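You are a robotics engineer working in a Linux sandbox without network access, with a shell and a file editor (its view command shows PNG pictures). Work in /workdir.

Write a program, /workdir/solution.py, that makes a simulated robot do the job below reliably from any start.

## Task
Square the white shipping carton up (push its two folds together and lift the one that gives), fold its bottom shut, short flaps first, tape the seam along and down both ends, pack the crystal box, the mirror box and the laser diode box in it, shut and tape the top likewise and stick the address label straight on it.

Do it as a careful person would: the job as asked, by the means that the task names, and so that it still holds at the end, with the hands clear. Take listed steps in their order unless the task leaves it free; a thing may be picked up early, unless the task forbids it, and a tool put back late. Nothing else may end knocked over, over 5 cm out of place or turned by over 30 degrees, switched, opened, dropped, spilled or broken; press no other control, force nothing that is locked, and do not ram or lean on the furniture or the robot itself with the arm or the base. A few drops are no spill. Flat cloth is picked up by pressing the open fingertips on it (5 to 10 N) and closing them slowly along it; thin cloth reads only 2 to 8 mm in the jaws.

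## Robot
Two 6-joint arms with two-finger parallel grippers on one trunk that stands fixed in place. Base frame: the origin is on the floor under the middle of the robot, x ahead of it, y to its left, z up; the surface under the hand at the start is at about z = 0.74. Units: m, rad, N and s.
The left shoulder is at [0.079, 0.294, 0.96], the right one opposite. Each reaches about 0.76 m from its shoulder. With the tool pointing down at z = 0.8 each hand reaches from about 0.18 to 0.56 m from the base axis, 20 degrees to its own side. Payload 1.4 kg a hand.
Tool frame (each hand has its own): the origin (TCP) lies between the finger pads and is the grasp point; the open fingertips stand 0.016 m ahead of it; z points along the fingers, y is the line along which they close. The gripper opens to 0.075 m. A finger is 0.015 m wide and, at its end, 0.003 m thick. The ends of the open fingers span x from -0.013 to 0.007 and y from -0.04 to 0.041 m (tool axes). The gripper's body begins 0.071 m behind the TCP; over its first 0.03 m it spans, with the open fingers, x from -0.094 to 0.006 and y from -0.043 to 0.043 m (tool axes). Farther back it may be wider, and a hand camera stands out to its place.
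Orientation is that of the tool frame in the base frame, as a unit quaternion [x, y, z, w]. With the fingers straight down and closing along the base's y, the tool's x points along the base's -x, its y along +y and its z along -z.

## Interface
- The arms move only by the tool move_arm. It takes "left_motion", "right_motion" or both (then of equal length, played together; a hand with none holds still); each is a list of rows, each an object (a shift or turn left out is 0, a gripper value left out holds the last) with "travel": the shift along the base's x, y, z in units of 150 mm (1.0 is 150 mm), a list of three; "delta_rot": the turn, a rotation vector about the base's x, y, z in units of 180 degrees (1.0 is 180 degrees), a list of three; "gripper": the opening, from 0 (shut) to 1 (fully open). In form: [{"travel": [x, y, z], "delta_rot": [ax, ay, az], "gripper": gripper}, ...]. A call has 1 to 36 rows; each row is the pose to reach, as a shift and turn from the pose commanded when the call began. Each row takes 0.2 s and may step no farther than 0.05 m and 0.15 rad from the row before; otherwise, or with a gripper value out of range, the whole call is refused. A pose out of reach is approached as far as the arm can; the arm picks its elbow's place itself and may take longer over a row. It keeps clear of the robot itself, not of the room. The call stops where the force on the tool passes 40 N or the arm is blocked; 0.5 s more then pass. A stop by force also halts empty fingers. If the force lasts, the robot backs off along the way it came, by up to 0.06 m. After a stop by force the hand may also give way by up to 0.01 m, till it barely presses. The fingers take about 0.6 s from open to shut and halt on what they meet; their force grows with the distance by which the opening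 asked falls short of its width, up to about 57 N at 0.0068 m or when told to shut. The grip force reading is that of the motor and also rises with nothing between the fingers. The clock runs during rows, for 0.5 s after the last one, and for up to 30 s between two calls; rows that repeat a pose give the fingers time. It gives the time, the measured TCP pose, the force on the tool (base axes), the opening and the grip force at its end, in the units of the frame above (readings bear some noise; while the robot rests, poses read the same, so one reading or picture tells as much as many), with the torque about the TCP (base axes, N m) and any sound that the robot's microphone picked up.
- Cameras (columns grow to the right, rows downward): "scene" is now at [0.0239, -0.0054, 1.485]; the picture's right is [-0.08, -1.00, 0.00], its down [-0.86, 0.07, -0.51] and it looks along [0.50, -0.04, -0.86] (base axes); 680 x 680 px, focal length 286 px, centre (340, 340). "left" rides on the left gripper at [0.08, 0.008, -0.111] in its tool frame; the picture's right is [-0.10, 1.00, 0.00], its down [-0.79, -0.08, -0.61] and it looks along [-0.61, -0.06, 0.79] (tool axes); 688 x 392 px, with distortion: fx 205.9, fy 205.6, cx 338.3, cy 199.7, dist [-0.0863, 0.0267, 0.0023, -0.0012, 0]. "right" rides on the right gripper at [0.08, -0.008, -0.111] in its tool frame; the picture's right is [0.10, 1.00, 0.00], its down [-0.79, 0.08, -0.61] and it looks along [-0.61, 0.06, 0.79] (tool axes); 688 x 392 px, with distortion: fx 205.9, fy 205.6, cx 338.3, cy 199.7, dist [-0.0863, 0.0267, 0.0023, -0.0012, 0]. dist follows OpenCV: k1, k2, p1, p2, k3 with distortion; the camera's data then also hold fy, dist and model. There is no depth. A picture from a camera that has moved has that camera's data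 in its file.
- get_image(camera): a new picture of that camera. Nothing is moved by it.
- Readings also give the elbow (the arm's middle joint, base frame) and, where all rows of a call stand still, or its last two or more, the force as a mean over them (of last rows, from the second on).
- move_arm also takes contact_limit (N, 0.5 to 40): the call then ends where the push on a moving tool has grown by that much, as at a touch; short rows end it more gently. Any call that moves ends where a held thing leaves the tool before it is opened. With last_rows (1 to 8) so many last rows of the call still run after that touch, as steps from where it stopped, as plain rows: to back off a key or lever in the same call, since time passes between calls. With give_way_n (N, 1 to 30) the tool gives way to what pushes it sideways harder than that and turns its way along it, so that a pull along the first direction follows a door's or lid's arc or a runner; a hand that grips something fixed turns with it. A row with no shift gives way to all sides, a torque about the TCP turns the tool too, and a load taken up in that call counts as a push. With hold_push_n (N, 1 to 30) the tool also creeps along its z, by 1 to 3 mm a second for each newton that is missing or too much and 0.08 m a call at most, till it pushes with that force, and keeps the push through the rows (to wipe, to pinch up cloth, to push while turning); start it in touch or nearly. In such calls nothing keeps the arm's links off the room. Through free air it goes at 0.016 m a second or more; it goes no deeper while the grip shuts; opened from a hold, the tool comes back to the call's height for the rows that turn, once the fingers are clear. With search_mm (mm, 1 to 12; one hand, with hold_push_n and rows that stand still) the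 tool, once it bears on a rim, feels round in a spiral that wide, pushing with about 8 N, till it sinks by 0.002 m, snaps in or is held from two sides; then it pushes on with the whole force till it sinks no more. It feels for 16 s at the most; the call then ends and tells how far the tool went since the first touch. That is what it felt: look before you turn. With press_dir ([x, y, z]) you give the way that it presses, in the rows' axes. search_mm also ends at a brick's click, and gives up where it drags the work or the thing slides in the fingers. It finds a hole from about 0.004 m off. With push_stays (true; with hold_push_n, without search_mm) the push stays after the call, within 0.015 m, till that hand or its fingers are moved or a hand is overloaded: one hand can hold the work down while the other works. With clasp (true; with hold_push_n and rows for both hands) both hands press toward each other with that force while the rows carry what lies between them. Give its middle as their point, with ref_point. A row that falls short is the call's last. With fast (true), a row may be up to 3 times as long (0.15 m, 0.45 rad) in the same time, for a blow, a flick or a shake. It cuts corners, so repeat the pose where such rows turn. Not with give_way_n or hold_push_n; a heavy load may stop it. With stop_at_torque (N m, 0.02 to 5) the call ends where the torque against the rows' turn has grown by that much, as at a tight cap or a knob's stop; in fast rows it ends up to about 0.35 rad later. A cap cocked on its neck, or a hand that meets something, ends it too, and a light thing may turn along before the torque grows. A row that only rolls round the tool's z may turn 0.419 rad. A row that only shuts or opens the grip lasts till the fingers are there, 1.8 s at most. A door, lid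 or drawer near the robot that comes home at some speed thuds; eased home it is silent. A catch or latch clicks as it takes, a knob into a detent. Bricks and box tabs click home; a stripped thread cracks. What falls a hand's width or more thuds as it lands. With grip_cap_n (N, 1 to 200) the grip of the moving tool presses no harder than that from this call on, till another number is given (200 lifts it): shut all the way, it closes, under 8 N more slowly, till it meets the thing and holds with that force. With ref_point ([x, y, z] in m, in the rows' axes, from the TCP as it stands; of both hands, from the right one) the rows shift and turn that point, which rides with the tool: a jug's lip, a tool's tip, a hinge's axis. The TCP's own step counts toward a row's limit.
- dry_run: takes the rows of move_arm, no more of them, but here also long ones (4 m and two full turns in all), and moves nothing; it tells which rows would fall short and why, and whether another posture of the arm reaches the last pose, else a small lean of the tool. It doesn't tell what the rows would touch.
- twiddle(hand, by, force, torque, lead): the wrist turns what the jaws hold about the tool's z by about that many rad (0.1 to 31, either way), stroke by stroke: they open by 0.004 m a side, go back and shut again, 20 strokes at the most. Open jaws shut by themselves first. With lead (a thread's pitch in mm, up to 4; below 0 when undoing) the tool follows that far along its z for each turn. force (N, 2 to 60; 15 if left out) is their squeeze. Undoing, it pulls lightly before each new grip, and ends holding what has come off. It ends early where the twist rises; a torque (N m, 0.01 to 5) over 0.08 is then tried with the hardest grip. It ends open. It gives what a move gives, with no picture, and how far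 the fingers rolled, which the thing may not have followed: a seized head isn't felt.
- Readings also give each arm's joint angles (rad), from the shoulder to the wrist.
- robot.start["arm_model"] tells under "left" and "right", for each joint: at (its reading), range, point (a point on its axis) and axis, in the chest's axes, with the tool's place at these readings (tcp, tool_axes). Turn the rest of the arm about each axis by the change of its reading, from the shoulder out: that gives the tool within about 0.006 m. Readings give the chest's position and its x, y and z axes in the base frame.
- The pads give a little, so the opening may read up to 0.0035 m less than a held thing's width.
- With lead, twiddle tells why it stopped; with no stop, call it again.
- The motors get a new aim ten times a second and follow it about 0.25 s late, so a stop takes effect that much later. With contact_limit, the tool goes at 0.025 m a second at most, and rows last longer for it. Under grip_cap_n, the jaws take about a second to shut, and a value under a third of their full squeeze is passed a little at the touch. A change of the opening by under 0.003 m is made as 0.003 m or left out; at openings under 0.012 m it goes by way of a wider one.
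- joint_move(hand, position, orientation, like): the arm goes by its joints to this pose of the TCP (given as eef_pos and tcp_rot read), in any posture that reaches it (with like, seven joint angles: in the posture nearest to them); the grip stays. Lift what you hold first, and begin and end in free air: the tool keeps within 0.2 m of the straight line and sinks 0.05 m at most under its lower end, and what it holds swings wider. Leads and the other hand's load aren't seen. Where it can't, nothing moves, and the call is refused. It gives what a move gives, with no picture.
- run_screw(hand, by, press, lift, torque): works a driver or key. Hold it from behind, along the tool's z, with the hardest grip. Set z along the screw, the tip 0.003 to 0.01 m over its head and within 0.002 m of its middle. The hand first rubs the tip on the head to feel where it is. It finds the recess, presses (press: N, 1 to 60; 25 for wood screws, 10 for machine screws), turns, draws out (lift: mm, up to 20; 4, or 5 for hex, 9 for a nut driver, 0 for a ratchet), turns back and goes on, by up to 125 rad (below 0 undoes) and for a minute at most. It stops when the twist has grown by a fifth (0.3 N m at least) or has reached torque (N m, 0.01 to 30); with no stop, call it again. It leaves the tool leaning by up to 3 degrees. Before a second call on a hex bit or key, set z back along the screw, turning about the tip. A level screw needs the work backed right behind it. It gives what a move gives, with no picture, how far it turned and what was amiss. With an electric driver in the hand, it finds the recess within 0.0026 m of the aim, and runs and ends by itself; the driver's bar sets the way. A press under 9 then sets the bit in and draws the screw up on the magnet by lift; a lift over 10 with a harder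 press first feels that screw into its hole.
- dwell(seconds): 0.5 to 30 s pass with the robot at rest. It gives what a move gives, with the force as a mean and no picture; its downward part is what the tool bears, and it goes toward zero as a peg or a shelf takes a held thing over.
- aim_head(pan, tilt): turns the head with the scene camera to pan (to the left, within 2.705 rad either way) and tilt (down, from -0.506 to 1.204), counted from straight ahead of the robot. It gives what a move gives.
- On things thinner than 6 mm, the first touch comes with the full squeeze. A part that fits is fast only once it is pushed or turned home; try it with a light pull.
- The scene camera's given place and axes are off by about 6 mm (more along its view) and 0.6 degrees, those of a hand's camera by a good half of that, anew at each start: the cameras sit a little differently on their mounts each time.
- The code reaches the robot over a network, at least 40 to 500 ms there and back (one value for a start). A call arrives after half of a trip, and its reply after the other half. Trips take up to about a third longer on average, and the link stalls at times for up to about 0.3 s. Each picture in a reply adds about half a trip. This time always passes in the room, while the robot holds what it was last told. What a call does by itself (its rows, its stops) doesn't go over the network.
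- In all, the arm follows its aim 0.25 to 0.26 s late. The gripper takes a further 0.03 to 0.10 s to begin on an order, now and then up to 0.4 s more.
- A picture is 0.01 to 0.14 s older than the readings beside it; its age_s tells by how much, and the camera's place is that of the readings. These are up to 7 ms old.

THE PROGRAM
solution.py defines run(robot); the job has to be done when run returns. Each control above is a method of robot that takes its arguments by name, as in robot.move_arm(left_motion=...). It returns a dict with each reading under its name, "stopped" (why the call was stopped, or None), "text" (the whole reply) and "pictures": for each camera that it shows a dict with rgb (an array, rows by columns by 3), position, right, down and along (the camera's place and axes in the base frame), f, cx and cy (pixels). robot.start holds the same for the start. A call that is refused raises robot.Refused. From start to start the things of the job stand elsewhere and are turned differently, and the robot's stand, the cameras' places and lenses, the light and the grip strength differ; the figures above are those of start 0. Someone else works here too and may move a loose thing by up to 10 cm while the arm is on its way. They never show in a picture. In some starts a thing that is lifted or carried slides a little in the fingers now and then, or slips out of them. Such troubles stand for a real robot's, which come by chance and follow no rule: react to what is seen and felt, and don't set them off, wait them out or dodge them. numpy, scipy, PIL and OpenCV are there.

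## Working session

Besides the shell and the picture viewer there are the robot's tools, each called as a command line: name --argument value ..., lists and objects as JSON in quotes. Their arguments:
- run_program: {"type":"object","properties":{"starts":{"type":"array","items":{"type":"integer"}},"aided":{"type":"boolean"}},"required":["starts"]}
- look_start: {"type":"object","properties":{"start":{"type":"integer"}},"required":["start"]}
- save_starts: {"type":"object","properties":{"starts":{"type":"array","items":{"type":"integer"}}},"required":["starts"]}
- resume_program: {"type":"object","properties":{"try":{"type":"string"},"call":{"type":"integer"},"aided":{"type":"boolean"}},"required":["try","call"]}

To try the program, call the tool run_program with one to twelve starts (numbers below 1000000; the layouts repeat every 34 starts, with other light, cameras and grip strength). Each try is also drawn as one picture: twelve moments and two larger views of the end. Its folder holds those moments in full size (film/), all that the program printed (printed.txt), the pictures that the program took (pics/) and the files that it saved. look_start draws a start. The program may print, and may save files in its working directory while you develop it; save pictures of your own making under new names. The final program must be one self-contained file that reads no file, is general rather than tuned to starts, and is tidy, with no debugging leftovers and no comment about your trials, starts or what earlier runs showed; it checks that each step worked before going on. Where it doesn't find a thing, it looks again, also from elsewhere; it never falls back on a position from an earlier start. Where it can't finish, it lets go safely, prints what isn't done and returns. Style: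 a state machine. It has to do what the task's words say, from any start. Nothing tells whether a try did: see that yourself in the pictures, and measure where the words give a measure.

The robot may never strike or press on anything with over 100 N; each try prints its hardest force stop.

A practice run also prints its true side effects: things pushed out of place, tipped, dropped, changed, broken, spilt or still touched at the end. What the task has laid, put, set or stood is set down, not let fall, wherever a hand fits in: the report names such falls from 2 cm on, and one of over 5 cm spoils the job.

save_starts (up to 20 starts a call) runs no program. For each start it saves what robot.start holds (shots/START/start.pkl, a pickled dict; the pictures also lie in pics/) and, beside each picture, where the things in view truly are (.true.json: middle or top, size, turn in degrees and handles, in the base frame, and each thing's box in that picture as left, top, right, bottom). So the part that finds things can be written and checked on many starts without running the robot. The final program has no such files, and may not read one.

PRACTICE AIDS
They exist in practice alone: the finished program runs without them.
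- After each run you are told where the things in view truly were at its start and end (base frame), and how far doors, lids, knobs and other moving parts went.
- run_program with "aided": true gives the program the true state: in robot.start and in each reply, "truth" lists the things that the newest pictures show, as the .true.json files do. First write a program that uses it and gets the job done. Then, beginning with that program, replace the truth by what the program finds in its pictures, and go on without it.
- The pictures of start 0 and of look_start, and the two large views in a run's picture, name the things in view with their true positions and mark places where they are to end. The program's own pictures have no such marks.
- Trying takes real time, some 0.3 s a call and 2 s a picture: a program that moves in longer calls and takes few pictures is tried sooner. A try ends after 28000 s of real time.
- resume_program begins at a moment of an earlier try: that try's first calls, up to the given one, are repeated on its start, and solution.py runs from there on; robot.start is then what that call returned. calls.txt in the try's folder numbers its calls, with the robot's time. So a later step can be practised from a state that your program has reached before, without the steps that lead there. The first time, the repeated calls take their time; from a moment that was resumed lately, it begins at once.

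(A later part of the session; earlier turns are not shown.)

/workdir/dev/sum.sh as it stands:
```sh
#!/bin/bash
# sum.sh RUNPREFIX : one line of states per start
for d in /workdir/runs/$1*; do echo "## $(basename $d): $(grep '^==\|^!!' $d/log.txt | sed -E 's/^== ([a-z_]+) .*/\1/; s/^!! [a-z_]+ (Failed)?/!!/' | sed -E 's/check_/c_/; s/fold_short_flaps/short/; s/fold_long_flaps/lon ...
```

run_program --starts '[42,43,50,51,53,54]' --aided true

```text
start 42: the program ran to its end; ended at 1355 s after 687 calls; force stops 1, the hardest at 40 N; side effects: none; picture: runs/117_start42/film.png
truly, at the start (base frame, m): white shipping carton middle [0.451, -0.086, 0.742], turned -88.0 degrees; crystal box middle [0.419, 0.29, 0.757], turned -51.0 degrees; white shipping carton inside top [0.407, -0.088, 0.818], turned -88.0 degrees; mirror box middle [0.345, 0.068, 0.757], turned -61.0 degrees; laser diode box middle [0.363, 0.187, 0.755], turned -13.0 degrees; address label middle [0.552, 0.12, 0.815], turned -83.0 degrees; white shipping carton front bottom flap middle [0.362, -0.089, 0.742], turned to 0.0 degrees (shut 90.0, open 0.0); white shipping carton left bottom flap middle [0.365, -0.054, 0.748], turned to 0.0 degrees (shut 90.0, open 0.0); white shipping carton back bottom flap middle [0.368, -0.239, 0.751], turned to 0.0 degrees (shut 90.0, open 0.0); white shipping carton left wall middle [0.45, -0.051, 0.748], turned to 2.0 degrees (shut 90.0, open 0.0); white shipping carton back wall middle [0.457, -0.236, 0.751], turned to 178.0 degrees (shut 90.0, open 0.0); label feeder middle [0.578, 0.123, 0.777], turned -83.0 degrees; white shipping carton left top flap middle [0.535, -0.047, 0.748], turned to 0.0 degrees (shut 90.0, open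 0.0); white shipping carton front top flap middle [0.54, -0.082, 0.742], turned to 0.0 degrees (shut 90.0, open 0.0); white shipping carton back top flap middle [0.546, -0.232, 0.751], turned to 0.0 degrees (shut 90.0, open 0.0)
truly, at the end (base frame, m): white shipping carton middle [0.516, -0.14, 0.792], turned -95.0 degrees; address label middle [0.464, -0.143, 0.845], turned 176.0 degrees; red tape gun middle [0.445, -0.506, 0.769], turned -12.0 degrees; white shipping carton right wall middle [0.43, -0.246, 0.792], turned to 89.6 degrees (shut 90.0, open 0.0); white shipping carton right top flap middle [0.433, -0.207, 0.839], turned to 89.8 degrees (shut 90.0, open 0.0); white shipping carton back top flap middle [0.401, -0.131, 0.843], turned to 90.1 degrees (shut 90.0, open 0.0); white shipping carton back wall middle [0.363, -0.128, 0.792], turned to 90.4 degrees (shut 90.0, open 0.0); white shipping carton left wall middle [0.448, -0.023, 0.792], turned to 89.6 degrees (shut 90.0, open 0.0); label feeder middle [0.578, 0.123, 0.777], turned -83.0 degrees
truly, parts that move: white shipping carton front bottom flap turns from 90 (shut) to 0 (open) degrees: 0 at the start, -9.6 to 90.3 on the way, 90 at the end; white shipping carton left bottom flap turns from 90 (shut) to 0 (open) degrees: 0 at the start, -1 to 95.6 on the way, 89.7 at the end; white shipping carton back bottom flap turns from 90 (shut) to 0 (open) degrees: 0 at the start, -20.9 to 90.3 on the way, 90 at the end; white shipping carton left wall turns from 90 (shut) to 0 (open) degrees: 2 at the start, 2 to 135 on the way, 89.6 at the end; white shipping carton back wall turns from 90 (shut) to 0 (open) degrees: 178 at the start, 45 to 178 on the way, 90.4 at the end; white shipping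 carton left top flap turns from 90 (shut) to 0 (open) degrees: 0 at the start, 0 to 98.7 on the way, 89.8 at the end; white shipping carton front top flap turns from 90 (shut) to 0 (open) degrees: 0 at the start, -10.4 to 90.3 on the way, 90.1 at the end; white shipping carton back top flap turns from 90 (shut) to 0 (open) degrees: 0 at the start, -20.8 to 90.3 on the way, 90.1 at the end
square_up: the arm was stopped (stopped in row 8 (left hand): the force on the tool passed its limit at 40 N (the readings are from after the stop); the commanded pose is now the measured one)
The job is at its end.

start 43: the program ran to its end; ended at 1377 s after 699 calls; force stops 0; side effects: none; picture: runs/117_start43/film.png
truly, at the start (base frame, m): white shipping carton middle [0.322, 0.006, 0.742], turned -84.0 degrees; crystal box middle [0.35, 0.255, 0.757], turned -124.0 degrees; white shipping carton inside top [0.277, 0.002, 0.818], turned -84.0 degrees; mirror box middle [0.541, 0.343, 0.757], turned -179.0 degrees; laser diode box middle [0.259, 0.192, 0.755], turned 9.0 degrees; address label middle [0.448, 0.225, 0.815], turned -89.0 degrees; white shipping carton left bottom flap middle [0.234, 0.033, 0.748], turned to 0.0 degrees (shut 90.0, open 0.0); white shipping carton left wall middle [0.318, 0.041, 0.748], turned to 2.0 degrees (shut 90.0, open 0.0); white shipping carton front bottom flap middle [0.233, -0.002, 0.742], turned to 0.0 degrees (shut 90.0, open 0.0); label feeder middle [0.474, 0.225, 0.777], turned -89.0 degrees; white shipping carton left top flap middle [0.403, 0.049, 0.748], turned to 0.0 degrees (shut 90.0, open 0.0); white shipping carton back wall middle [0.336, -0.143, 0.751], turned to 178.0 degrees (shut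 90.0, open 0.0); white shipping carton back bottom flap middle [0.248, -0.152, 0.751], turned to 0.0 degrees (shut 90.0, open 0.0); white shipping carton front top flap middle [0.41, 0.015, 0.742], turned to 0.0 degrees (shut 90.0, open 0.0); white shipping carton back top flap middle [0.425, -0.134, 0.751], turned to 0.0 degrees (shut 90.0, open 0.0); leaflet middle [0.702, -0.011, 0.873], turned -98.0 degrees
truly, at the end (base frame, m): white shipping carton middle [0.517, -0.144, 0.792], turned -96.0 degrees; address label middle [0.468, -0.138, 0.845], turned 177.0 degrees; label feeder middle [0.474, 0.225, 0.777], turned -89.0 degrees; red tape gun middle [0.436, -0.371, 0.769], turned 2.0 degrees; white shipping carton right wall middle [0.429, -0.248, 0.792], turned to 89.8 degrees (shut 90.0, open 0.0); white shipping carton right top flap middle [0.433, -0.21, 0.839], turned to 89.8 degrees (shut 90.0, open 0.0); white shipping carton back top flap middle [0.402, -0.133, 0.843], turned to 90.1 degrees (shut 90.0, open 0.0); white shipping carton back wall middle [0.364, -0.129, 0.792], turned to 90.2 degrees (shut 90.0, open 0.0); white shipping carton left wall middle [0.451, -0.025, 0.792], turned to 89.8 degrees (shut 90.0, open 0.0)
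truly, parts that move: white shipping carton left bottom flap turns from 90 (shut) to 0 (open) degrees: 0 at the start, -0.8 to 95.8 on the way, 89.7 at the end; white shipping carton left wall turns from 90 (shut) to 0 (open) degrees: 2 at the start, 2 to 135 on the way, 89.8 at the end; white shipping carton front bottom flap turns from 90 (shut) to 0 (open) degrees: 0 at the start, -9.1 to 90.3 on the way, 90 at the end; white shipping carton left top flap turns from 90 (shut) to 0 (open) degrees: 0 at the start, 0 to 97.3 on the way, 89.8 at the end; white shipping carton back wall turns from 90 (shut) to 0 (open) degrees: 178 at the start, 45 to 178 on the way, 90.2 at the end; white shipping carton back bottom flap turns from 90 (shut) to 0 (open) degrees: 0 at the start, -21.1 to 90.3 on the way, 90 at the end; white shipping carton front top flap turns from 90 (shut) to 0 (open) degrees: 0 at the start, -9.5 to 90.3 on the way, 90.1 at the end; white shipping carton back top flap turns from 90 (shut) to 0 (open) degrees: 0 at the start, -20.6 to 90.3 on the way, 90.1 at the end
The job is at its end.

start 50: the program ran to its end; ended at 1406 s after 705 calls; force stops 1, the hardest at 40 N; side effects: none; picture: runs/117_start50/film.png
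truly, at the start (base frame, m): white shipping carton middle [0.522, -0.137, 0.742], turned -89.0 degrees; crystal box middle [0.357, -0.049, 0.757], turned 149.0 degrees; white shipping carton inside top [0.478, -0.137, 0.818], turned -89.0 degrees; mirror box middle [0.458, 0.1, 0.757], turned -125.0 degrees; laser diode box middle [0.444, 0.243, 0.755], turned 61.0 degrees; address label middle [0.59, 0.167, 0.815], turned -90.0 degrees; white shipping carton left bottom flap middle [0.437, -0.103, 0.748], turned to 0.0 degrees (shut 90.0, open 0.0); white shipping carton front bottom flap middle [0.433, -0.138, 0.742], turned to 0.0 degrees (shut 90.0, open 0.0); white shipping carton left wall middle [0.522, -0.101, 0.748], turned to 2.0 degrees (shut 90.0, open 0.0); white shipping carton back bottom flap middle [0.435, -0.288, 0.751], turned to 0.0 degrees (shut 90.0, open 0.0); label feeder middle [0.616, 0.167, 0.777], turned -90.0 degrees; white shipping carton back wall middle [0.524, -0.286, 0.751], turned to 178.0 degrees (shut 90.0, open 0.0); white shipping carton left top flap middle [0.607, -0.1, 0.748], turned to 0.0 degrees (shut 90.0, open 0.0); white shipping carton front top flap middle [0.611, -0.135, 0.742], turned to 0.0 degrees (shut 90.0, open 0.0); white shipping carton back top flap middle [0.613, -0.285, 0.751], turned to 0.0 degrees (shut 90.0, open 0.0)
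truly, at the end (base frame, m): white shipping carton middle [0.518, -0.141, 0.792], turned -96.0 degrees; address label middle [0.471, -0.137, 0.845], turned 175.0 degrees; white shipping carton right wall middle [0.43, -0.244, 0.792], turned to 90.0 degrees (shut 90.0, open 0.0); white shipping carton right top flap middle [0.434, -0.206, 0.839], turned to 89.9 degrees (shut 90.0, open 0.0); red tape gun middle [0.519, -0.519, 0.769], turned 10.0 degrees; white shipping carton back top flap middle [0.403, -0.129, 0.843], turned to 90.2 degrees (shut 90.0, open 0.0); white shipping carton back wall middle [0.365, -0.125, 0.792], turned to 90.0 degrees (shut 90.0, open 0.0)
truly, parts that move: white shipping carton left bottom flap turns from 90 (shut) to 0 (open) degrees: 0 at the start, -0.6 to 99.7 on the way, 89.7 at the end; white shipping carton front bottom flap turns from 90 (shut) to 0 (open) degrees: 0 at the start, -1.5 to 90.3 on the way, 90 at the end; white shipping carton left wall turns from 90 (shut) to 0 (open) degrees: 2 at the start, 2 to 135 on the way, 90 at the end; white shipping carton back bottom flap turns from 90 (shut) to 0 (open) degrees: 0 at the start, -20.4 to 90.3 on the way, 90 at the end; white shipping carton back wall turns from 90 (shut) to 0 (open) degrees: 178 at the start, 45 to 178 on the way, 90 at the end; white shipping carton left top flap turns from 90 (shut) to 0 (open) degrees: 0 at the start, 0 to 101.6 on the way, 89.9 at the end; white shipping carton front top flap turns from 90 (shut) to 0 (open) degrees: 0 at the start, -10.3 to 90.3 on the way, 90.2 at the end; white shipping carton back top flap turns from 90 (shut) to 0 (open) degrees: 0 at the start, -19.6 to 90.3 on the way, 90.2 at the end
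square_up: the arm was stopped (stopped in row 8 (left hand): the force on the tool passed its limit at 40 N (the readings are from after the stop); the commanded pose is now the measured one)
The job is at its end.

start 51: the program ran to its end; ended at 1397 s after 685 calls; force stops 0; side effects: none; picture: runs/117_start51/film.png
truly, at the start (base frame, m): white shipping carton middle [0.45, 0.009, 0.742], turned -61.0 degrees; crystal box middle [0.453, 0.232, 0.757], turned 172.0 degrees; white shipping carton inside top [0.411, -0.012, 0.818], turned -61.0 degrees; mirror box middle [0.364, 0.2, 0.757], turned 110.0 degrees; laser diode box middle [0.372, 0.328, 0.755], turned 4.0 degrees; address label middle [0.628, 0.215, 0.815], turned -103.0 degrees; white shipping carton left bottom flap middle [0.358, -0.001, 0.748], turned to 0.0 degrees (shut 90.0, open 0.0); white shipping carton front bottom flap middle [0.372, -0.034, 0.742], turned to 0.0 degrees (shut 90.0, open 0.0); white shipping carton left wall middle [0.433, 0.04, 0.748], turned to 2.0 degrees (shut 90.0, open 0.0); white shipping carton back bottom flap middle [0.444, -0.165, 0.751], turned to 0.0 degrees (shut 90.0, open 0.0); white shipping carton left top flap middle [0.507, 0.081, 0.748], turned to 0.0 degrees (shut 90.0, open 0.0); white shipping carton front top flap middle [0.527, 0.052, 0.742], turned to 0.0 degrees (shut 90.0, open 0.0); white shipping carton back wall middle [0.522, -0.122, 0.751], turned to 178.0 degrees (shut 90.0, open 0.0); label feeder middle [0.654, 0.209, 0.777], turned -103.0 degrees; white shipping carton back top flap middle [0.6, -0.079, 0.751], turned to 0.0 degrees (shut 90.0, open 0.0)
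truly, at the end (base frame, m): white shipping carton middle [0.517, -0.146, 0.792], turned -96.0 degrees; address label middle [0.466, -0.141, 0.845], turned 174.0 degrees; white shipping carton right wall middle [0.428, -0.249, 0.792], turned to 89.7 degrees (shut 90.0, open 0.0); white shipping carton right top flap middle [0.432, -0.211, 0.839], turned to 89.8 degrees (shut 90.0, open 0.0); red tape gun middle [0.535, -0.398, 0.769], turned -13.0 degrees; white shipping carton back top flap middle [0.402, -0.134, 0.843], turned to 90.1 degrees (shut 90.0, open 0.0); white shipping carton back wall middle [0.364, -0.13, 0.792], turned to 90.3 degrees (shut 90.0, open 0.0)
truly, parts that move: white shipping carton left bottom flap turns from 90 (shut) to 0 (open) degrees: 0 at the start, -0.5 to 95.3 on the way, 89.7 at the end; white shipping carton front bottom flap turns from 90 (shut) to 0 (open) degrees: 0 at the start, -8.2 to 90.3 on the way, 90 at the end; white shipping carton left wall turns from 90 (shut) to 0 (open) degrees: 2 at the start, 2 to 135 on the way, 89.7 at the end; white shipping carton back bottom flap turns from 90 (shut) to 0 (open) degrees: 0 at the start, -21.9 to 90.3 on the way, 90 at the end; white shipping carton left top flap turns from 90 (shut) to 0 (open) degrees: 0 at the start, -0.2 to 98.5 on the way, 89.8 at the end; white shipping carton front top flap turns from 90 (shut) to 0 (open) degrees: 0 at the start, -10.1 to 90.3 on the way, 90.1 at the end; white shipping carton back wall turns from 90 (shut) to 0 (open) degrees: 178 at the start, 45 to 178 on the way, 90.3 at the end; white shipping carton back top flap turns from 90 (shut) to 0 (open) degrees: 0 at the start, -21 to 90.3 on the way, 90.1 at the end
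pack: the mirror box is not in the fingers
The job is at its end.

start 53: the program ran to its end; ended at 1334 s after 683 calls; force stops 0; side effects: none; picture: runs/117_start53/film.png
truly, at the start (base frame, m): crystal box middle [0.378, 0.076, 0.757], turned -38.0 degrees; white shipping carton inside top [0.434, -0.122, 0.818], turned -108.0 degrees; mirror box middle [0.506, 0.037, 0.757], turned -86.0 degrees; laser diode box middle [0.479, 0.206, 0.755], turned -70.0 degrees; address label middle [0.622, 0.098, 0.815], turned -90.0 degrees; white shipping carton back bottom flap middle [0.347, -0.251, 0.751], turned to 0.0 degrees (shut 90.0, open 0.0); white shipping carton front bottom flap middle [0.392, -0.108, 0.742], turned to 0.0 degrees (shut 90.0, open 0.0); white shipping carton left bottom flap middle [0.406, -0.076, 0.748], turned to 0.0 degrees (shut 90.0, open 0.0); white shipping carton back wall middle [0.431, -0.278, 0.751], turned to 178.0 degrees (shut 90.0, open 0.0); white shipping carton left wall middle [0.487, -0.102, 0.748], turned to 2.0 degrees (shut 90.0, open 0.0); white shipping carton back top flap middle [0.516, -0.305, 0.751], turned to 0.0 degrees (shut 90.0, open 0.0); white shipping carton front top flap middle [0.561, -0.162, 0.742], turned to 0.0 degrees (shut 90.0, open 0.0); white shipping carton left top flap middle [0.568, -0.127, 0.748], turned to 0.0 degrees (shut 90.0, open 0.0); red tape gun middle [0.539, -0.453, 0.769], turned 17.0 degrees; label feeder middle [0.648, 0.098, 0.777], turned -90.0 degrees
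truly, at the end (base frame, m): white shipping carton middle [0.52, -0.143, 0.792], turned -97.0 degrees; address label middle [0.472, -0.134, 0.845], turned 175.0 degrees; white shipping carton right wall middle [0.429, -0.245, 0.792], turned to 89.3 degrees (shut 90.0, open 0.0); white shipping carton right top flap middle [0.434, -0.207, 0.839], turned to 89.8 degrees (shut 90.0, open 0.0); red tape gun middle [0.532, -0.453, 0.769], turned 15.0 degrees; white shipping carton back top flap middle [0.405, -0.13, 0.843], turned to 90.1 degrees (shut 90.0, open 0.0); white shipping carton back wall middle [0.367, -0.125, 0.792], turned to 90.7 degrees (shut 90.0, open 0.0); white shipping carton left wall middle [0.457, -0.023, 0.792], turned to 89.3 degrees (shut 90.0, open 0.0)
truly, parts that move: white shipping carton back bottom flap turns from 90 (shut) to 0 (open) degrees: 0 at the start, -20.2 to 90.3 on the way, 90 at the end; white shipping carton front bottom flap turns from 90 (shut) to 0 (open) degrees: 0 at the start, -10.2 to 90.3 on the way, 90 at the end; white shipping carton left bottom flap turns from 90 (shut) to 0 (open) degrees: 0 at the start, -0.7 to 98.3 on the way, 89.7 at the end; white shipping carton back wall turns from 90 (shut) to 0 (open) degrees: 178 at the start, 45 to 178 on the way, 90.7 at the end; white shipping carton left wall turns from 90 (shut) to 0 (open) degrees: 2 at the start, 2 to 135 on the way, 89.3 at the end; white shipping carton back top flap turns from 90 (shut) to 0 (open) degrees: 0 at the start, -19.5 to 90.3 on the way, 90.1 at the end; white shipping carton front top flap turns from 90 (shut) to 0 (open) degrees: 0 at the start, -11 to 90.3 on the way, 90.1 at the end; white shipping carton left top flap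 turns from 90 (shut) to 0 (open) degrees: 0 at the start, 0 to 99.6 on the way, 89.8 at the end
The job is at its end.

start 54: the program ran to its end; ended at 1520 s after 677 calls; force stops 1, the hardest at 40 N; side effects: none; picture: runs/117_start54/film.png
truly, at the start (base frame, m): white shipping carton middle [0.41, -0.111, 0.742], turned -88.0 degrees; crystal box middle [0.315, 0.209, 0.757], turned 171.0 degrees; white shipping carton inside top [0.365, -0.113, 0.818], turned -88.0 degrees; mirror box middle [0.371, 0.118, 0.757], turned -10.0 degrees; laser diode box middle [0.462, 0.199, 0.755], turned 42.0 degrees; address label middle [0.578, 0.125, 0.815], turned -105.0 degrees; white shipping carton left bottom flap middle [0.324, -0.079, 0.748], turned to 0.0 degrees (shut 90.0, open 0.0); white shipping carton front bottom flap middle [0.321, -0.114, 0.742], turned to 0.0 degrees (shut 90.0, open 0.0); white shipping carton left wall middle [0.409, -0.076, 0.748], turned to 2.0 degrees (shut 90.0, open 0.0); white shipping carton back bottom flap middle [0.326, -0.264, 0.751], turned to 0.0 degrees (shut 90.0, open 0.0); white shipping carton back wall middle [0.415, -0.261, 0.751], turned to 178.0 degrees (shut 90.0, open 0.0); white shipping carton left top flap middle [0.493, -0.073, 0.748], turned to 0.0 degrees (shut 90.0, open 0.0); white shipping carton front top flap middle [0.498, -0.108, 0.742], turned to 0.0 degrees (shut 90.0, open 0.0); white shipping carton back top flap middle [0.503, -0.258, 0.751], turned to 0.0 degrees (shut 90.0, open 0.0); label feeder middle [0.604, 0.119, 0.777], turned -105.0 degrees
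truly, at the end (base frame, m): white shipping carton middle [0.516, -0.142, 0.792], turned -97.0 degrees; address label middle [0.467, -0.137, 0.845], turned 174.0 degrees; white shipping carton right wall middle [0.426, -0.244, 0.792], turned to 89.4 degrees (shut 90.0, open 0.0); white shipping carton right top flap middle [0.431, -0.206, 0.839], turned to 89.8 degrees (shut 90.0, open 0.0); red tape gun middle [0.55, -0.503, 0.769], turned -5.0 degrees; white shipping carton back top flap middle [0.401, -0.129, 0.843], turned to 90.1 degrees (shut 90.0, open 0.0); white shipping carton back wall middle [0.364, -0.124, 0.792], turned to 90.6 degrees (shut 90.0, open 0.0)
truly, parts that move: white shipping carton left bottom flap turns from 90 (shut) to 0 (open) degrees: 0 at the start, -1.1 to 92.6 on the way, 89.7 at the end; white shipping carton front bottom flap turns from 90 (shut) to 0 (open) degrees: 0 at the start, -1.4 to 90.3 on the way, 90 at the end; white shipping carton left wall turns from 90 (shut) to 0 (open) degrees: 2 at the start, 2 to 135 on the way, 89.4 at the end; white shipping carton back bottom flap turns from 90 (shut) to 0 (open) degrees: 0 at the start, -21.6 to 90.3 on the way, 90 at the end; white shipping carton back wall turns from 90 (shut) to 0 (open) degrees: 178 at the start, 45 to 178 on the way, 90.6 at the end; white shipping carton left top flap turns from 90 (shut) to 0 (open) degrees: 0 at the start, 0 to 99.6 on the way, 89.8 at the end; white shipping carton front top flap turns from 90 (shut) to 0 (open) degrees: 0 at the start, -9.9 to 90.3 on the way, 90.1 at the end; white shipping carton back top flap turns from 90 (shut) to 0 (open) degrees: 0 at the start, -21.6 to 90.3 on the way, 90.1 at the end
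square_up: the arm was stopped (stopped in row 8 (left hand): the force on the tool passed its limit at 40 N (the readings are from after the stop); the commanded pose is now the measured one)
The job is at its end.
```

```bash
cd /workdir && dev/sum.sh 117
```

```text
## 117_start42:  survey make_roomx2 turn_gun slide_flatx2 square_up !!('the arm was stopped (stopped in row 8 (left hand): the force on th c_square slide_flat square_up c_square stand_up c_standing short long TAPED TIPPED PACKED short long TAPED FINISHED
taped 1.00 1.00; taped 1.00 1.00; taped 1.00 1.00; taped 1.00 1.00; askew 0.93 0.00; 
## 117_start43:  survey make_room turn_gun slide_flatx3 square_up c_squarex2 stand_up c_standing short long TAPED TIPPED PACKED short long TAPED FINISHED
taped 1.00 1.00; taped 1.00 1.00; taped 1.00 1.00; taped 1.00 1.00; askew 2.15 0.00; 
## 117_start50:  survey make_roomx3 turn_gun slide_flatx2 square_up !!('the arm was stopped (stopped in row 8 (left hand): the force on th c_square slide_flatx2 square_up c_square stand_up c_standing short long TAPED TIPPED PACKED short long TAPED FINISHED
taped 1.00 1.00; taped 1.00 1.00; taped 1.00 1.00; taped 1.00 1.00; askew 0.78 0.00; 
## 117_start51:  survey make_room turn_gun slide_flatx3 square_up c_square stand_up c_standing short long TAPED TIPPED pack c_packing pack !!('the mirror box is not in the fingers') c_packing pack c_packing pack c_packing short long TAPED FINISHED
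taped 1.00 1.00; taped 1.00 1.00; taped 1.00 1.00; taped 1.00 1.00; askew 0.14 0.00; 
## 117_start53:  survey make_roomx3 turn_gun slide_flatx2 square_up c_square stand_up c_standing short long TAPED TIPPED PACKED short long TAPED FINISHED
taped 1.00 1.00; taped 1.00 1.00; taped 1.00 1.00; taped 1.00 1.00; askew 1.97 0.00; 
## 117_start54:  survey make_roomx2 turn_gun slide_flat square_up !!('the arm was stopped (stopped in row 8 (left hand): the force on th c_square slide_flatx2 square_up c_square stand_up c_standing short long TAPED TIPPED PACKED short long TAPED FINISHED
taped 1.00 1.00; taped 1.00 1.00; taped 1.00 1.00; taped 1.00 1.00; askew 0.36 0.00; 
```

```bash
cd /workdir && cat src/30_view.py src/40_things.py
```

```text
# ---------------------------------------------------------------- seeing

def ramp(value, low, high):
    return np.clip((value - low) / (high - low), 0, 1)


def sample(image, uv):
    flat = np.asarray(uv, np.float32).reshape(-1, np.shape(uv)[-2], 2)
    out = cv2.remap(image, flat[..., 0], flat[..., 1], cv2.INTER_LINEAR, borderMode=cv2.BORDER_CONSTANT)
    return out.reshape(np.shape(uv)[:-1] + image.shape[2:])


def block(x, y, z):
    """The corners of a box with the given ranges; a single number is a half width."""
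    x, y = ((-v, v) if np.isscalar(v) else v for v in (x, y))
    return np.array([[a, b, c] for a in x for b in y for c in z], float)


def spread(x, y, z):
    """Points spread evenly through a block."""
    corners = block(x, y, np.ravel(z))
    return corners.min(0) + np.ptp(corners, axis=0) * np.array(list(np.ndindex(6, 6, 6))) / 5


def disc(x, y, radius, heights):
    return np.array([[x + radius * cos(a), y + radius * sin(a), z] for a in range(0, 360, 20) for z in heights])


class Part:
    """A convex part of a thing, told by the colours inside and outside its outline.

    Where the outline runs inside the hull of `hidden`, something may cover it, and it isn't used.
    """

    def __init__(self, corners, inside, outside, hidden=None):
        self.corners, self.inside, self.outside, self.hidden = corners, inside, outside, hidden


def camera_pose(shot, mount):
    """The place and axes of a camera that is shifted and turned by mount from where it is said to be."""
    R = Rotation.from_matrix(np.column_stack([shot[k] for k in ('right', 'down', 'along')])).as_matrix()
    return np.array(shot['position']) + R @ mount[:3], R @ turn(mount[3:])


class View:
    """A picture with its camera."""

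    def __init__(self, shot, p, R):
        self.shot, self.rgb, self.p, self.R = shot, np.asarray(shot['rgb'], np.float32), p, R
        self.focal = np.array([shot['f'], shot.get('fy', shot['f'])], float)
        self.centre = np.array([shot['cx'], shot['cy']], float) - .5
        self.dist = np.array(shot.get('dist', np.zeros(5)), float)
        self.colours = {}

    def as_from(self, p, R):
        """Moves points so that they show in this view as they would from another place and axes."""
        return lambda points: self.p + (points - p) @ R @ self.R.T

    def px(self, points):
        c = (np.asarray(points) - self.p) @ self.R
        xy = c[..., :2] / np.maximum(c[..., 2:], 1e-3)
        if self.dist.any():
            k1, k2, p1, p2, k3 = self.dist
            x, y = xy[..., 0], xy[..., 1]
            r2 = x * x + y * y
            k = 1 + r2 * (k1 + r2 * (k2 + r2 * k3))
            xy = np.stack([x * k + 2 * p1 * x * y + p2 * (r2 + 2 * x * x), y * k + p1 * (r2 + 2 * y * y) + 2 * p2 * x * y], -1)
        return xy * self.focal + self.centre

    def ground(self, uv, z):
        """The points at height z that are seen at these pixels."""
        K = np.array([[self.focal[0], 0, self.centre[0]], [0, self.focal[1], self.centre[1]], [0, 0, 1]])
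        xy = cv2.undistortPoints(np.asarray(uv, float).reshape(-1, 1, 2), K, self.dist).reshape(-1, 2)
        rays = np.column_stack([xy, np.ones(len(xy))]) @ self.R.T
        return self.p + rays * ((z - self.p[2]) / rays[:, 2:])

    def sort_colours(self, white, wood):
        """Makes a map from 0 to 1 for each colour that matters, given how the card and the table look."""
        r, g, b = np.moveaxis((self.rgb + 4) / (white + 4), 2, 0)
        wr, wg, wb = (wood + 4) / (white + 4)
        pale = np.log(b / r / (wb / wr)) / np.log(wr / wb)
        tint = np.log(g / r) - (1 - np.clip(pale, -1, 1)) * np.log(wg / wr)
        neutral = ramp(pale, .35, .65) * ramp(pale, 1.6, 1.35) * ramp(abs(tint), .25, .15)
        self.colours = {
            'white': neutral * ramp(g, .42, .54),
            'grey': neutral,
            'dark': ramp(pale, .4, .65) * ramp(np.maximum(np.maximum(r, g), b), .5, .38) * ramp(abs(tint), .35, .2),
            'wood': ramp(pale, .6, .35) * ramp(abs(tint), .3, .2) * ramp(r / wr, .3, .45),
            'bare': ramp(abs(pale), .3, .2) * ramp(abs(tint), .12, .07) * ramp(r / wr, .55, .68),
            'tape': ramp(pale, .2, -.15) * ramp(g / r, .35, .45) * ramp(r, .25, .35),
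            'red': ramp(g / r, .56, .42) * ramp(b / g, .5, .7) * ramp(r, .15, .25),
            'green': ramp(g / np.maximum(r, b), 1.15, 1.4),
            'blue': ramp(b / np.maximum(r, g), 1.2, 1.5) * ramp(b, .2, .3),
            'any': np.ones_like(r)}
        self.colours = {k: v.astype(np.float32) for k, v in self.colours.items()}
        return self

    def map(self, colour):
        return 1 - self.colours[colour[4:]] if colour.startswith('not ') else self.colours[colour]

    def share(self, colour, points):
        """How much of the points, given in the base frame, shows this colour."""
        return float(sample(self.map(colour), self.px(points)).mean())

    def outline(self, part, place, spacing=4.):
        """Points on the part's outline, in its own frame, and the outward directions in the picture."""
        if ((place(part.corners) - self.p) @ self.R[:, 2]).min() < .01:
            return np.zeros((0, 3)), np.zeros((0, 2))
        uv = self.px(place(part.corners))
        hull = cv2.convexHull(uv.astype(np.float32), returnPoints=False)[:, 0]
        ends = np.roll(hull, -1)
        along = np.concatenate([[0], np.cumsum(np.linalg.norm(uv[ends] - uv[hull], axis=1))])
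        stations = np.linspace(0, along[-1], int(np.clip(along[-1] / spacing, 24, 140)), endpoint=False) + .3
        edge = np.searchsorted(along, stations) - 1
        t = ((stations - along[edge]) / np.diff(along)[edge])[:, None]
        a, b = part.corners[hull[edge]], part.corners[ends[edge]]
        points = a + t * (b - a)
        here = self.px(place(points))
        normals = (self.px(place(points + .01 * (b - a))) - here)[:, ::-1] * [1, -1]
        normals /= np.linalg.norm(normals, axis=1)[:, None]
        normals *= np.sign(((here - uv.mean(0)) * normals).sum(1))[:, None]
        free = ((here > 0) & (here < self.rgb.shape[1::-1])).all(1)
        if part.hidden is not None:
            cover = cv2.convexHull(self.px(place(part.hidden)).astype(np.float32))
            free &= [cv2.pointPolygonTest(cover, tuple(map(float, q)), False) < 0 for q in here + 1.5 * normals]
        return points[free], normals[free]

    def edges(self, part, uv, normals, reach):
        """For each outline point, the part's edge within reach along the normal, and whether there is one."""
        steps = np.arange(-reach - 2.5, reach + 2.51, .5)
        lines = uv[:, None] + steps[None, :, None] * normals[:, None]
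        across = normals[:, None, ::-1] * [1, -1]
        rgb = sum(sample(self.rgb, lines + k * across) for k in (-1, 0, 1)) / 3
        strength = np.linalg.norm(rgb[:, 7:-3] - rgb[:, 3:-7], axis=2)
        if self.colours:
            inside, outside = sample(self.map(part.inside), lines), sample(self.map(part.outside), lines)
            fitting = np.maximum(inside[:, :-10], inside[:, 2:-8]) * np.maximum(outside[:, 10:], outside[:, 8:-2])
        else:
            fitting = np.ones_like(strength)
        steps, best = steps[5:-5], (strength * fitting).argmax(1)
        peak = np.take_along_axis(strength, best[:, None], 1)
        weight = np.maximum(strength - .6 * peak, 0) * (abs(steps - steps[best][:, None]) < 1.6)
        offset = (weight * steps).sum(1) / (weight.sum(1) + 1e-9)
        found = (peak[:, 0] > 12) & (fitting[np.arange(len(best)), best] > .4) & (abs(offset) < reach - .4)
        return uv + offset[:, None] * normals, found

    def locate(self, parts, near, radius, turns, step=.008, gap=3.):
        """Finds a thing that stands within radius of a place, turned by one of the angles from it.

        Gives its frame and the share of its outline that was found.
        """
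        grid = np.arange(-radius, radius + 1e-9, step)
        shifts = np.array([[x, y, 0] for x in grid for y in grid if np.hypot(x, y) <= radius + step])
        soft = {k: cv2.blur(self.map(k), (3, 3)) for part in parts for k in (part.inside, part.outside)}
        candidates = []
        for angle in turns:
            frame, score = Frame(*near.p[:2], near.yaw + angle), np.zeros(len(shifts))
            for part in parts:
                points, normals = self.outline(part, frame, 9.)
                if len(points):
                    uv = self.px(frame(points) + shifts[:, None])
                    score += (sample(soft[part.inside], uv - gap * normals) * sample(soft[part.outside], uv + gap * normals)).sum(1)
            candidates.append((score.max(), frame.pose + shifts[score.argmax()]))
        candidates.sort(key=lambda c: -c[0])
        pose, share = max((fit([(self, parts, lambda v: Frame(*v))], guess, [.03, .03, 15]) for _, guess in candidates[:3]),
                          key=lambda fitted: fitted[1])
        return Frame(*pose), share

    def patches(self, colour, z, least_area, hands=HANDS):
        """The middles, at height z, of the patches of a colour that lie within range of the hands, largest first."""
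        count, _, stats, middles = cv2.connectedComponentsWithStats((self.colours[colour] > .5).astype(np.uint8))
        found = []
        for size, middle in zip(stats[1:, cv2.CC_STAT_AREA], middles[1:]):
            point = self.ground(middle, z)[0]
            area = size * ((point - self.p) @ self.R[:, 2]) ** 2 / self.focal.prod()
            if area > least_area and min(np.linalg.norm((point - shoulder(h))[:2]) for h in hands) < .75:
                found.append((area, point))
        return sorted(found, key=lambda patch: -patch[0])



def fit(cases, guess, spread, reaches=(6, 4, 2.5)):
    """Refines the numbers for which, in each case (view, parts, place), place(numbers) lays the parts on their edges.

    Gives the numbers and the share of the outlines that was found.
    """
    values, spread, share = np.array(guess, float), np.array(spread, float), 0.
    for reach in reaches:
        seen, total = [], 0
        for view, parts, place in cases:
            marked, placed = [np.zeros((0, 7))], place(values)
            for part in parts:
                points, normals = view.outline(part, placed)
                if len(points):
                    marks, found = view.edges(part, view.px(placed(points)), normals, reach)
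                    marked.append(np.column_stack([points, normals, marks])[found])
                total += len(points)
            seen.append(np.concatenate(marked))
        if sum(map(len, seen)) < 6:
            return values, 0.

        def misses(v):
            return np.concatenate([((view.px(place(v)(s[:, :3])) - s[:, 5:]) * s[:, 3:5]).sum(1)
                                   for (view, _, place), s in zip(cases, seen)])

        def costs(v):
            miss = misses(v) * 6 / reach
            return np.append(np.sign(miss) * np.sqrt(np.log1p(miss ** 2)), (v - guess) / spread)

        values = least_squares(costs, values, x_scale=spread, max_nfev=20).x
        share = np.sum(abs(misses(values)) < 1.2) / total
    return values, share

# ---------------------------------------------------------------- the things

PLATFORM = block((-.0705, .1555), .4047, (.893,))
BODY = [(Frame(0, 0, 0, 0), block((-.1, .172), .42, (0, .857)))]
LONG, WIDE, WALL, FLAP = .1115, .078, .051, .075
BOXES = {'mirror box': ('red', (.05, .05, .035)), 'laser diode box': ('blue', (.065, .045, .03)),
         'crystal box': ('green', (.085, .04, .035))}
FLAT_HALF, FLAT_SHIFT = np.array([.1268, .1833]), .0745
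FLAT = [Part(block(*FLAT_HALF, (.0075,)) - block(0, FLAT_HALF[1], (0,))[:, 1:2] * .016 * Z, 'white', 'wood')]
FINGERS = [np.array([[.005, -.001, .016], [.005, .0025, .016], [-.035, 0, -.02], [.006, .0095, -.02]]) * [1, side, 1]
           + side * OPEN / 2 * Y for side in (1, -1)]
HAND_LINE = np.array([(.095, 0, -.1), (.095, .02, -.1), (.006, .043, -.1), (.006, .064, -.055), (.006, .05, -.02), (.007, .041, .016),
                      (-.013, .041, .016), (-.045, .04, -.02), (-.07, .042, -.045), (-.094, .043, -.071), (-.094, 0, -.071)])
HAND_SHAPE = np.concatenate([np.linspace(HAND_LINE[:-1], HAND_LINE[1:], 5).reshape(-1, 3) * [1, side, 1] for side in (1, -1)])
GUN_SHAPE = block((-.06, .25), (-.045, .085), (0, .058))
FEEDER_SHAPE = block((-.06, .085), .06, (0, .076))
GUN = [Part(block((-.058, .07), (-.008, .012), (.013, .041)), 'red', 'not red'),
       Part(disc(.13, .029, .039, (.05,)), 'red', 'not red')]
OVERTURNED_GUN = [Part(block((-.058, .058), (-.012, .008), (.015, .043)), 'red', 'not red'),
                  Part(np.array([[.058, .012, .055], [.058, -.04, .055], [.155, -.04, .055], [.232, .035, .055]]), 'grey', 'not grey')]
LABEL_HALF, LABEL_HEIGHT = np.array([.057, .038]), .075
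FEEDER = [Part(block((-.06, .055), LABEL_HALF[1], (LABEL_HEIGHT,)), 'white', 'not white'),
          Part(block((-.025, .083), .059, (0, .071)), 'dark', 'wood', block(*LABEL_HALF + .007, (LABEL_HEIGHT,)))]


def box_parts(name):
    colour, (length, width, height) = BOXES[name]
    corners = block(length / 2, width / 2, (0, height))
    return [Part(corners, colour, 'not ' + colour), Part(corners, 'not wood', 'wood')]


def lying_parts(bottom_shut):
    """The carton on a long wall; once its bottom is shut, that end is toward +x."""
    return [Part(block((-WALL - FLAP, WALL + (.003 if bottom_shut else FLAP)), LONG, (.002, 2 * WIDE - .002)), 'white', 'wood')]


def standing_parts(rim, flaps):
    """The carton with its upper hinges at height rim; its upper flaps are 'up', 'long ones up', 'loose' or 'shut'."""
    body, whole = block(WIDE, LONG, (0, rim)), block(WIDE, LONG, (0, rim + FLAP))
    if flaps == 'up':
        return [Part(np.r_[block(WIDE, LONG - .001, (0, rim)), block(WIDE - .003, LONG - .003, (rim + FLAP - .001,))], 'white', 'wood')]
    if flaps == 'long ones up':
        long_flaps = [block((side * (WIDE - .003),) * 2, LONG - .004, (rim, rim + FLAP - .001)) for side in (1, -1)]
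        return [Part(shape, 'white', 'wood', block(WIDE, LONG - .01, (.02, rim + FLAP - .015))) for shape in (body, *long_flaps)]
    return [Part(body, 'white', 'wood', whole if flaps == 'loose' else None)]


def carry(p, R, old, new):
    """Where a pose gets to that rides with a tool from its old pose to a new one."""
    return new[0] + new[1] @ old[1].T @ (p - old[0]), new[1] @ old[1].T @ R


class Eyes:
    """Takes pictures. The scene camera is trued on the robot's own platform, and the hands on what that camera sees."""

    def __init__(self, robot, arms):
        self.robot, self.arms, self.white, self.wood = robot, arms, None, None
        self.mount = {camera: np.zeros(6) for camera in ('scene', *HANDS)}

    def look(self, camera='scene'):
        shot = self.robot.get_image(camera=camera)['pictures'][camera]
        p, R = camera_pose(shot, self.mount[camera])
        if camera in HANDS:
            p, R = carry(p, R, self.arms.reading(camera), self.arms.pose(camera))
        view = View(shot, p, R)
        return view if self.white is None else view.sort_colours(self.white, self.wood)

    def true_hand(self, hand, lookouts, landmarks):
        """Finds the arm's error and its camera's mount from how the landmarks and the fingers look from several poses."""
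        cases = []
        for way in lookouts:
            self.arms.move(by_joints=True, hold=1, **{hand: [(*way, OPEN)]})
            view, (p, R) = self.look(hand), self.arms.reading(hand)

            def room(v, view=view, said=(p, R), q=joints(hand, p, R)):
                place, axes = tool_pose(hand, q + v[:6])
                return view.as_from(*carry(*camera_pose(view.shot, v[9:]), said, (place + v[6:9], axes)))

            cases += [(view, landmarks, room), (view, [Part(p + finger @ R.T, 'dark', 'not dark') for finger in FINGERS],
                                                lambda v, view=view: view.as_from(*camera_pose(view.shot, v[9:])))]
        values, share = fit(cases, np.zeros(15), np.repeat([.015, .07, .015, .004, .005], 3), (30, 18, 12, 8, 5, 3, 2.5))
        if share < .22:
            raise Failed(f"the {hand} hand's pictures don't agree with the scene camera's")
        self.arms.error[hand], self.mount[hand] = values[:9], values[9:]
        self.arms.slacken(hand)

    def true_scene(self):
        """Finds the scene camera's mount and learns the colours of the card and the table; gives the picture it took."""
        self.white = None
        view = self.look()
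        mount, share = fit([(view, [Part(PLATFORM, 'any', 'any')], lambda v: view.as_from(*camera_pose(view.shot, v)))],
                           np.zeros(6), [.006, .006, .012, .01, .01, .01], (12, 6, 3, 2.5))
        if share > .45:
            self.mount['scene'], view = mount, View(view.shot, *camera_pose(view.shot, mount))
        spots = np.array([[x, y, TABLE] for x in np.arange(.3, .58, .01) for y in np.arange(-.45, .3, .01)])
        rgb = sample(view.rgb, view.px(spots))
        r, g, b = rgb.T + 1
        wood = rgb[(b < .6 * r) & (g > .55 * r) & (g < .88 * r)]
        white = rgb[(b > .66 * r) & (b < 1.1 * r) & (g > np.median(wood[:, 1]))] if len(wood) else []
        if min(len(wood), len(white)) < 20:
            raise Failed('the table with the carton is not in view')
        self.white, self.wood = np.median(white, axis=0), np.median(wood, axis=0)
        return view.sort_colours(self.white, self.wood)


def find_flat(view):
    """The flat carton's middle, its x across the flaps and its y toward the upper layer's short panel."""
    found = [view.locate(FLAT, Frame(*point[:2], 0), .06, range(0, 180, 6), .012, 4.)
             for _, point in view.patches('white', TABLE, .02)[:4]]
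    if not found or max(share for _, share in found) < .6:
        found.append(view.locate(FLAT, Frame(.42, -.15, 0), .25, range(0, 180, 6), .012, 4.))
    frame, share = max(found, key=lambda f: f[1])
    if share < .35:
        return None
    slit = []
    for side in (1, -1):
        strip = [[x, side * y, .01] for y in np.arange(.018, .052, .002) for x in np.r_[-.115:-.06:.006, .06:.115:.006]]
        grey = sample(view.rgb, view.px(frame(strip)))[:, 1].reshape(17, -1).mean(1)
        slit.append(np.median(grey) - grey.min())
    guess = [*frame.p[:2], wrap(frame.yaw + (0 if slit[0] > slit[1] else 180))]
    return Frame(*fit([(view, FLAT, lambda v: Frame(*v))], guess, [.03, .03, 15], (3, 2.5))[0])


def find_tube(view, near, bottom_shut):
    """The carton lying on a long wall: the middle of that wall, and the angle to which the end walls are raised."""
    def place(v):
        return lambda points: Frame(*v[:3])(points + points[:, 2:] * [0, -cos(v[3]), sin(v[3]) - 1])

    parts = lying_parts(bottom_shut)
    start, _ = view.locate(parts, near, .13, range(-36, 37, 6), .01, 4.)
    values, share = max((fit([(view, parts, place)], [*start.pose + [0, .1 * cos(a), 0], a], [.03, .03, 15, 20], (9, 6, 4, 2.5))
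                         for a in ((90,) if bottom_shut else (70, 88))), key=lambda fitted: fitted[1])
    top = sample(view.rgb, view.px(place(values)(spread((-.1, .035), .085, 2 * WIDE))))[:, 1]
    even = np.percentile(top, 10) > .82 * np.percentile(top, 90)
    return (Frame(*values[:3]), values[3]) if share > .3 and even and not is_flat(view, near) else None


def is_flat(view, near):
    return view.locate(FLAT, near, .2, range(-36, 37, 6), .012, 4.)[1] > .55


def find_carton(view, near, rim, flaps, loose):
    """The middle of the standing carton, and the angle between its walls, which may vary as long as it is loose."""
    def place(v):
        return lambda points: Frame(*v[:3])(points + points[:, :1] * [sin(v[3]) - 1, -cos(v[3]), 0] * loose)

    parts = standing_parts(rim, flaps)
    start, _ = view.locate(parts, near, .13, range(-42, 43, 6), .008, 3.)
    values, share = max((fit([(view, parts, place)], [*start.pose, a], [.03, .03, 15, 20], (8, 6, 4, 2.5))
                         for a in ((60, 75, 90) if loose else (90,))), key=lambda fitted: fitted[1])
    return (Frame(*values[:3]), values[3]) if share > .3 else None


def find_box(view, name, gun):
    colour, (length, width, height) = BOXES[name]
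    found = [view.locate(box_parts(name), Frame(*point[:2], 0), .03, range(0, 180, 10), .004, 1.5)
             for area, point in view.patches(colour, TABLE + .7 * height, 2e-4, ['left'])
             if area < 2 * length * width and np.linalg.norm(gun.local(point) * [.45, 1, 0] - [.025, .01, 0]) > .06][:5]
    frame, share = max(found, key=lambda f: f[1], default=(None, 0))
    return frame if share > .45 else None


def shows_inside(view, carton, name):
    """Whether a box's colour shows through the opening of the upright carton."""
    return view.share(BOXES[name][0], carton(spread(WIDE - .005, LONG - .005, (.01, .04)))) > .005


def find_gun(view):
    """The middle of the tape gun's handle, with x toward its head, and the parts that it shows."""
    for parts in (GUN, OVERTURNED_GUN):
        found = [view.locate(parts, Frame(*point[:2], 0), .05, range(0, 360, 8), .007, 2.)
                 for _, point in view.patches('red', TABLE + .04, .0012)[:3]]
        frame, share = max(found, key=lambda f: f[1], default=(None, 0))
        if share > .45:
            return frame, parts
    return None


def find_label(view):
    """The label on its feeder, with x from its free end into the feeder."""
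    found = [view.locate(FEEDER, Frame(*point[:2], 0), .03, range(0, 360, 8), .005, 2.)
             for area, point in view.patches('white', TABLE + LABEL_HEIGHT, .002) if area < .015][:5]
    frame, share = max(found, key=lambda f: f[1], default=(None, 0))
    return frame if share > .45 else None



def refine(view, parts, frame):
    """The frame of a thing that is expected at about this one, or None if it isn't there. Glare may wash its colour out."""
    for shown in (parts, [Part(part.corners, 'not wood', 'any') for part in parts]):
        pose, share = fit([(view, shown, lambda v: Frame(*v))], frame.pose, [.015, .015, 8], (14, 8, 4, 2.5))
        if share > .35 and Frame(*pose).off(frame) < .025:
            return Frame(*pose)
    return None


def refit_held(view, parts, tool, held):
    """The place and axes, in the tool's frame, of a thing that may have slid between the pads; None if it isn't there."""
    def pose(v):
        return turn(v[3:]) @ held[0] + v[:3], turn(v[3:]) @ held[1]

    def place(v):
        p, R = pose(v)
        return lambda points: tool[0] + (p + points @ R.T) @ tool[1].T

    values, share = max((fit([(view, parts, place)], [0, 0, 0, 0, pivot, 0], [.01, .002, .008, .02, .15, .02], (16, 10, 6, 4, 2.5))
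                         for pivot in (-.15, 0, .15)), key=lambda fitted: fitted[1])
    return pose(values) if share > .25 else None


def free_table(view, movable):
    """Gives a function that tells how far points are from the table's edges and from whatever stands on it.

    What lies within the movable sets of corners counts as bare table.
    """
    shades = np.log(cv2.GaussianBlur(view.rgb, (0, 0), 1.2) + 8)
    even = np.linalg.norm(cv2.morphologyEx(shades, cv2.MORPH_GRADIENT, np.ones((3, 3))), axis=2) < .15
    _, labels = cv2.connectedComponents((even & (view.colours['bare'] > .4)).astype(np.uint8), connectivity=4)
    grid = np.stack(np.meshgrid(np.arange(-.4, 1., .005), np.arange(-1., .8, .005), [TABLE], indexing='ij'), -1)[:, :, 0]
    pixels = np.clip(view.px(grid).round().astype(int), 0, np.array(labels.shape[::-1]) - 1)
    near = labels[pixels[130:220, 100:260, 1], pixels[130:220, 100:260, 0]]
    bare = (labels == np.bincount(near[near > 0]).argmax()).astype(np.uint8)
    table = cv2.fillConvexPoly(np.zeros_like(bare), cv2.convexHull(cv2.findNonZero(bare)), 1)
    for corners in movable:
        hull = cv2.convexHull(view.px(corners).astype(np.int32))
        cv2.polylines(cv2.fillConvexPoly(bare, hull, 1), [hull], True, 1, 18)
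    bare = cv2.morphologyEx(bare, cv2.MORPH_CLOSE, np.ones((5, 5))) & table
    distance = .005 * cv2.distanceTransform(bare[pixels[..., 1], pixels[..., 0]], cv2.DIST_L2, 5)
    return lambda points: sample(distance, ((np.reshape(points, (-1, 3)) - grid[0, 0]) / .005)[:, 1::-1])


def clearance(path, solids):
    """How far the open hand stays from solids, each a frame and its corners, at the waypoints of a path."""
    points = np.concatenate([p + HAND_SHAPE @ R.T for p, R, *_ in path])
    return min((np.maximum(corners.min(0) - frame.local(points), frame.local(points) - corners.max(0)).max(1).min()
                for frame, corners in solids), default=1.)
```

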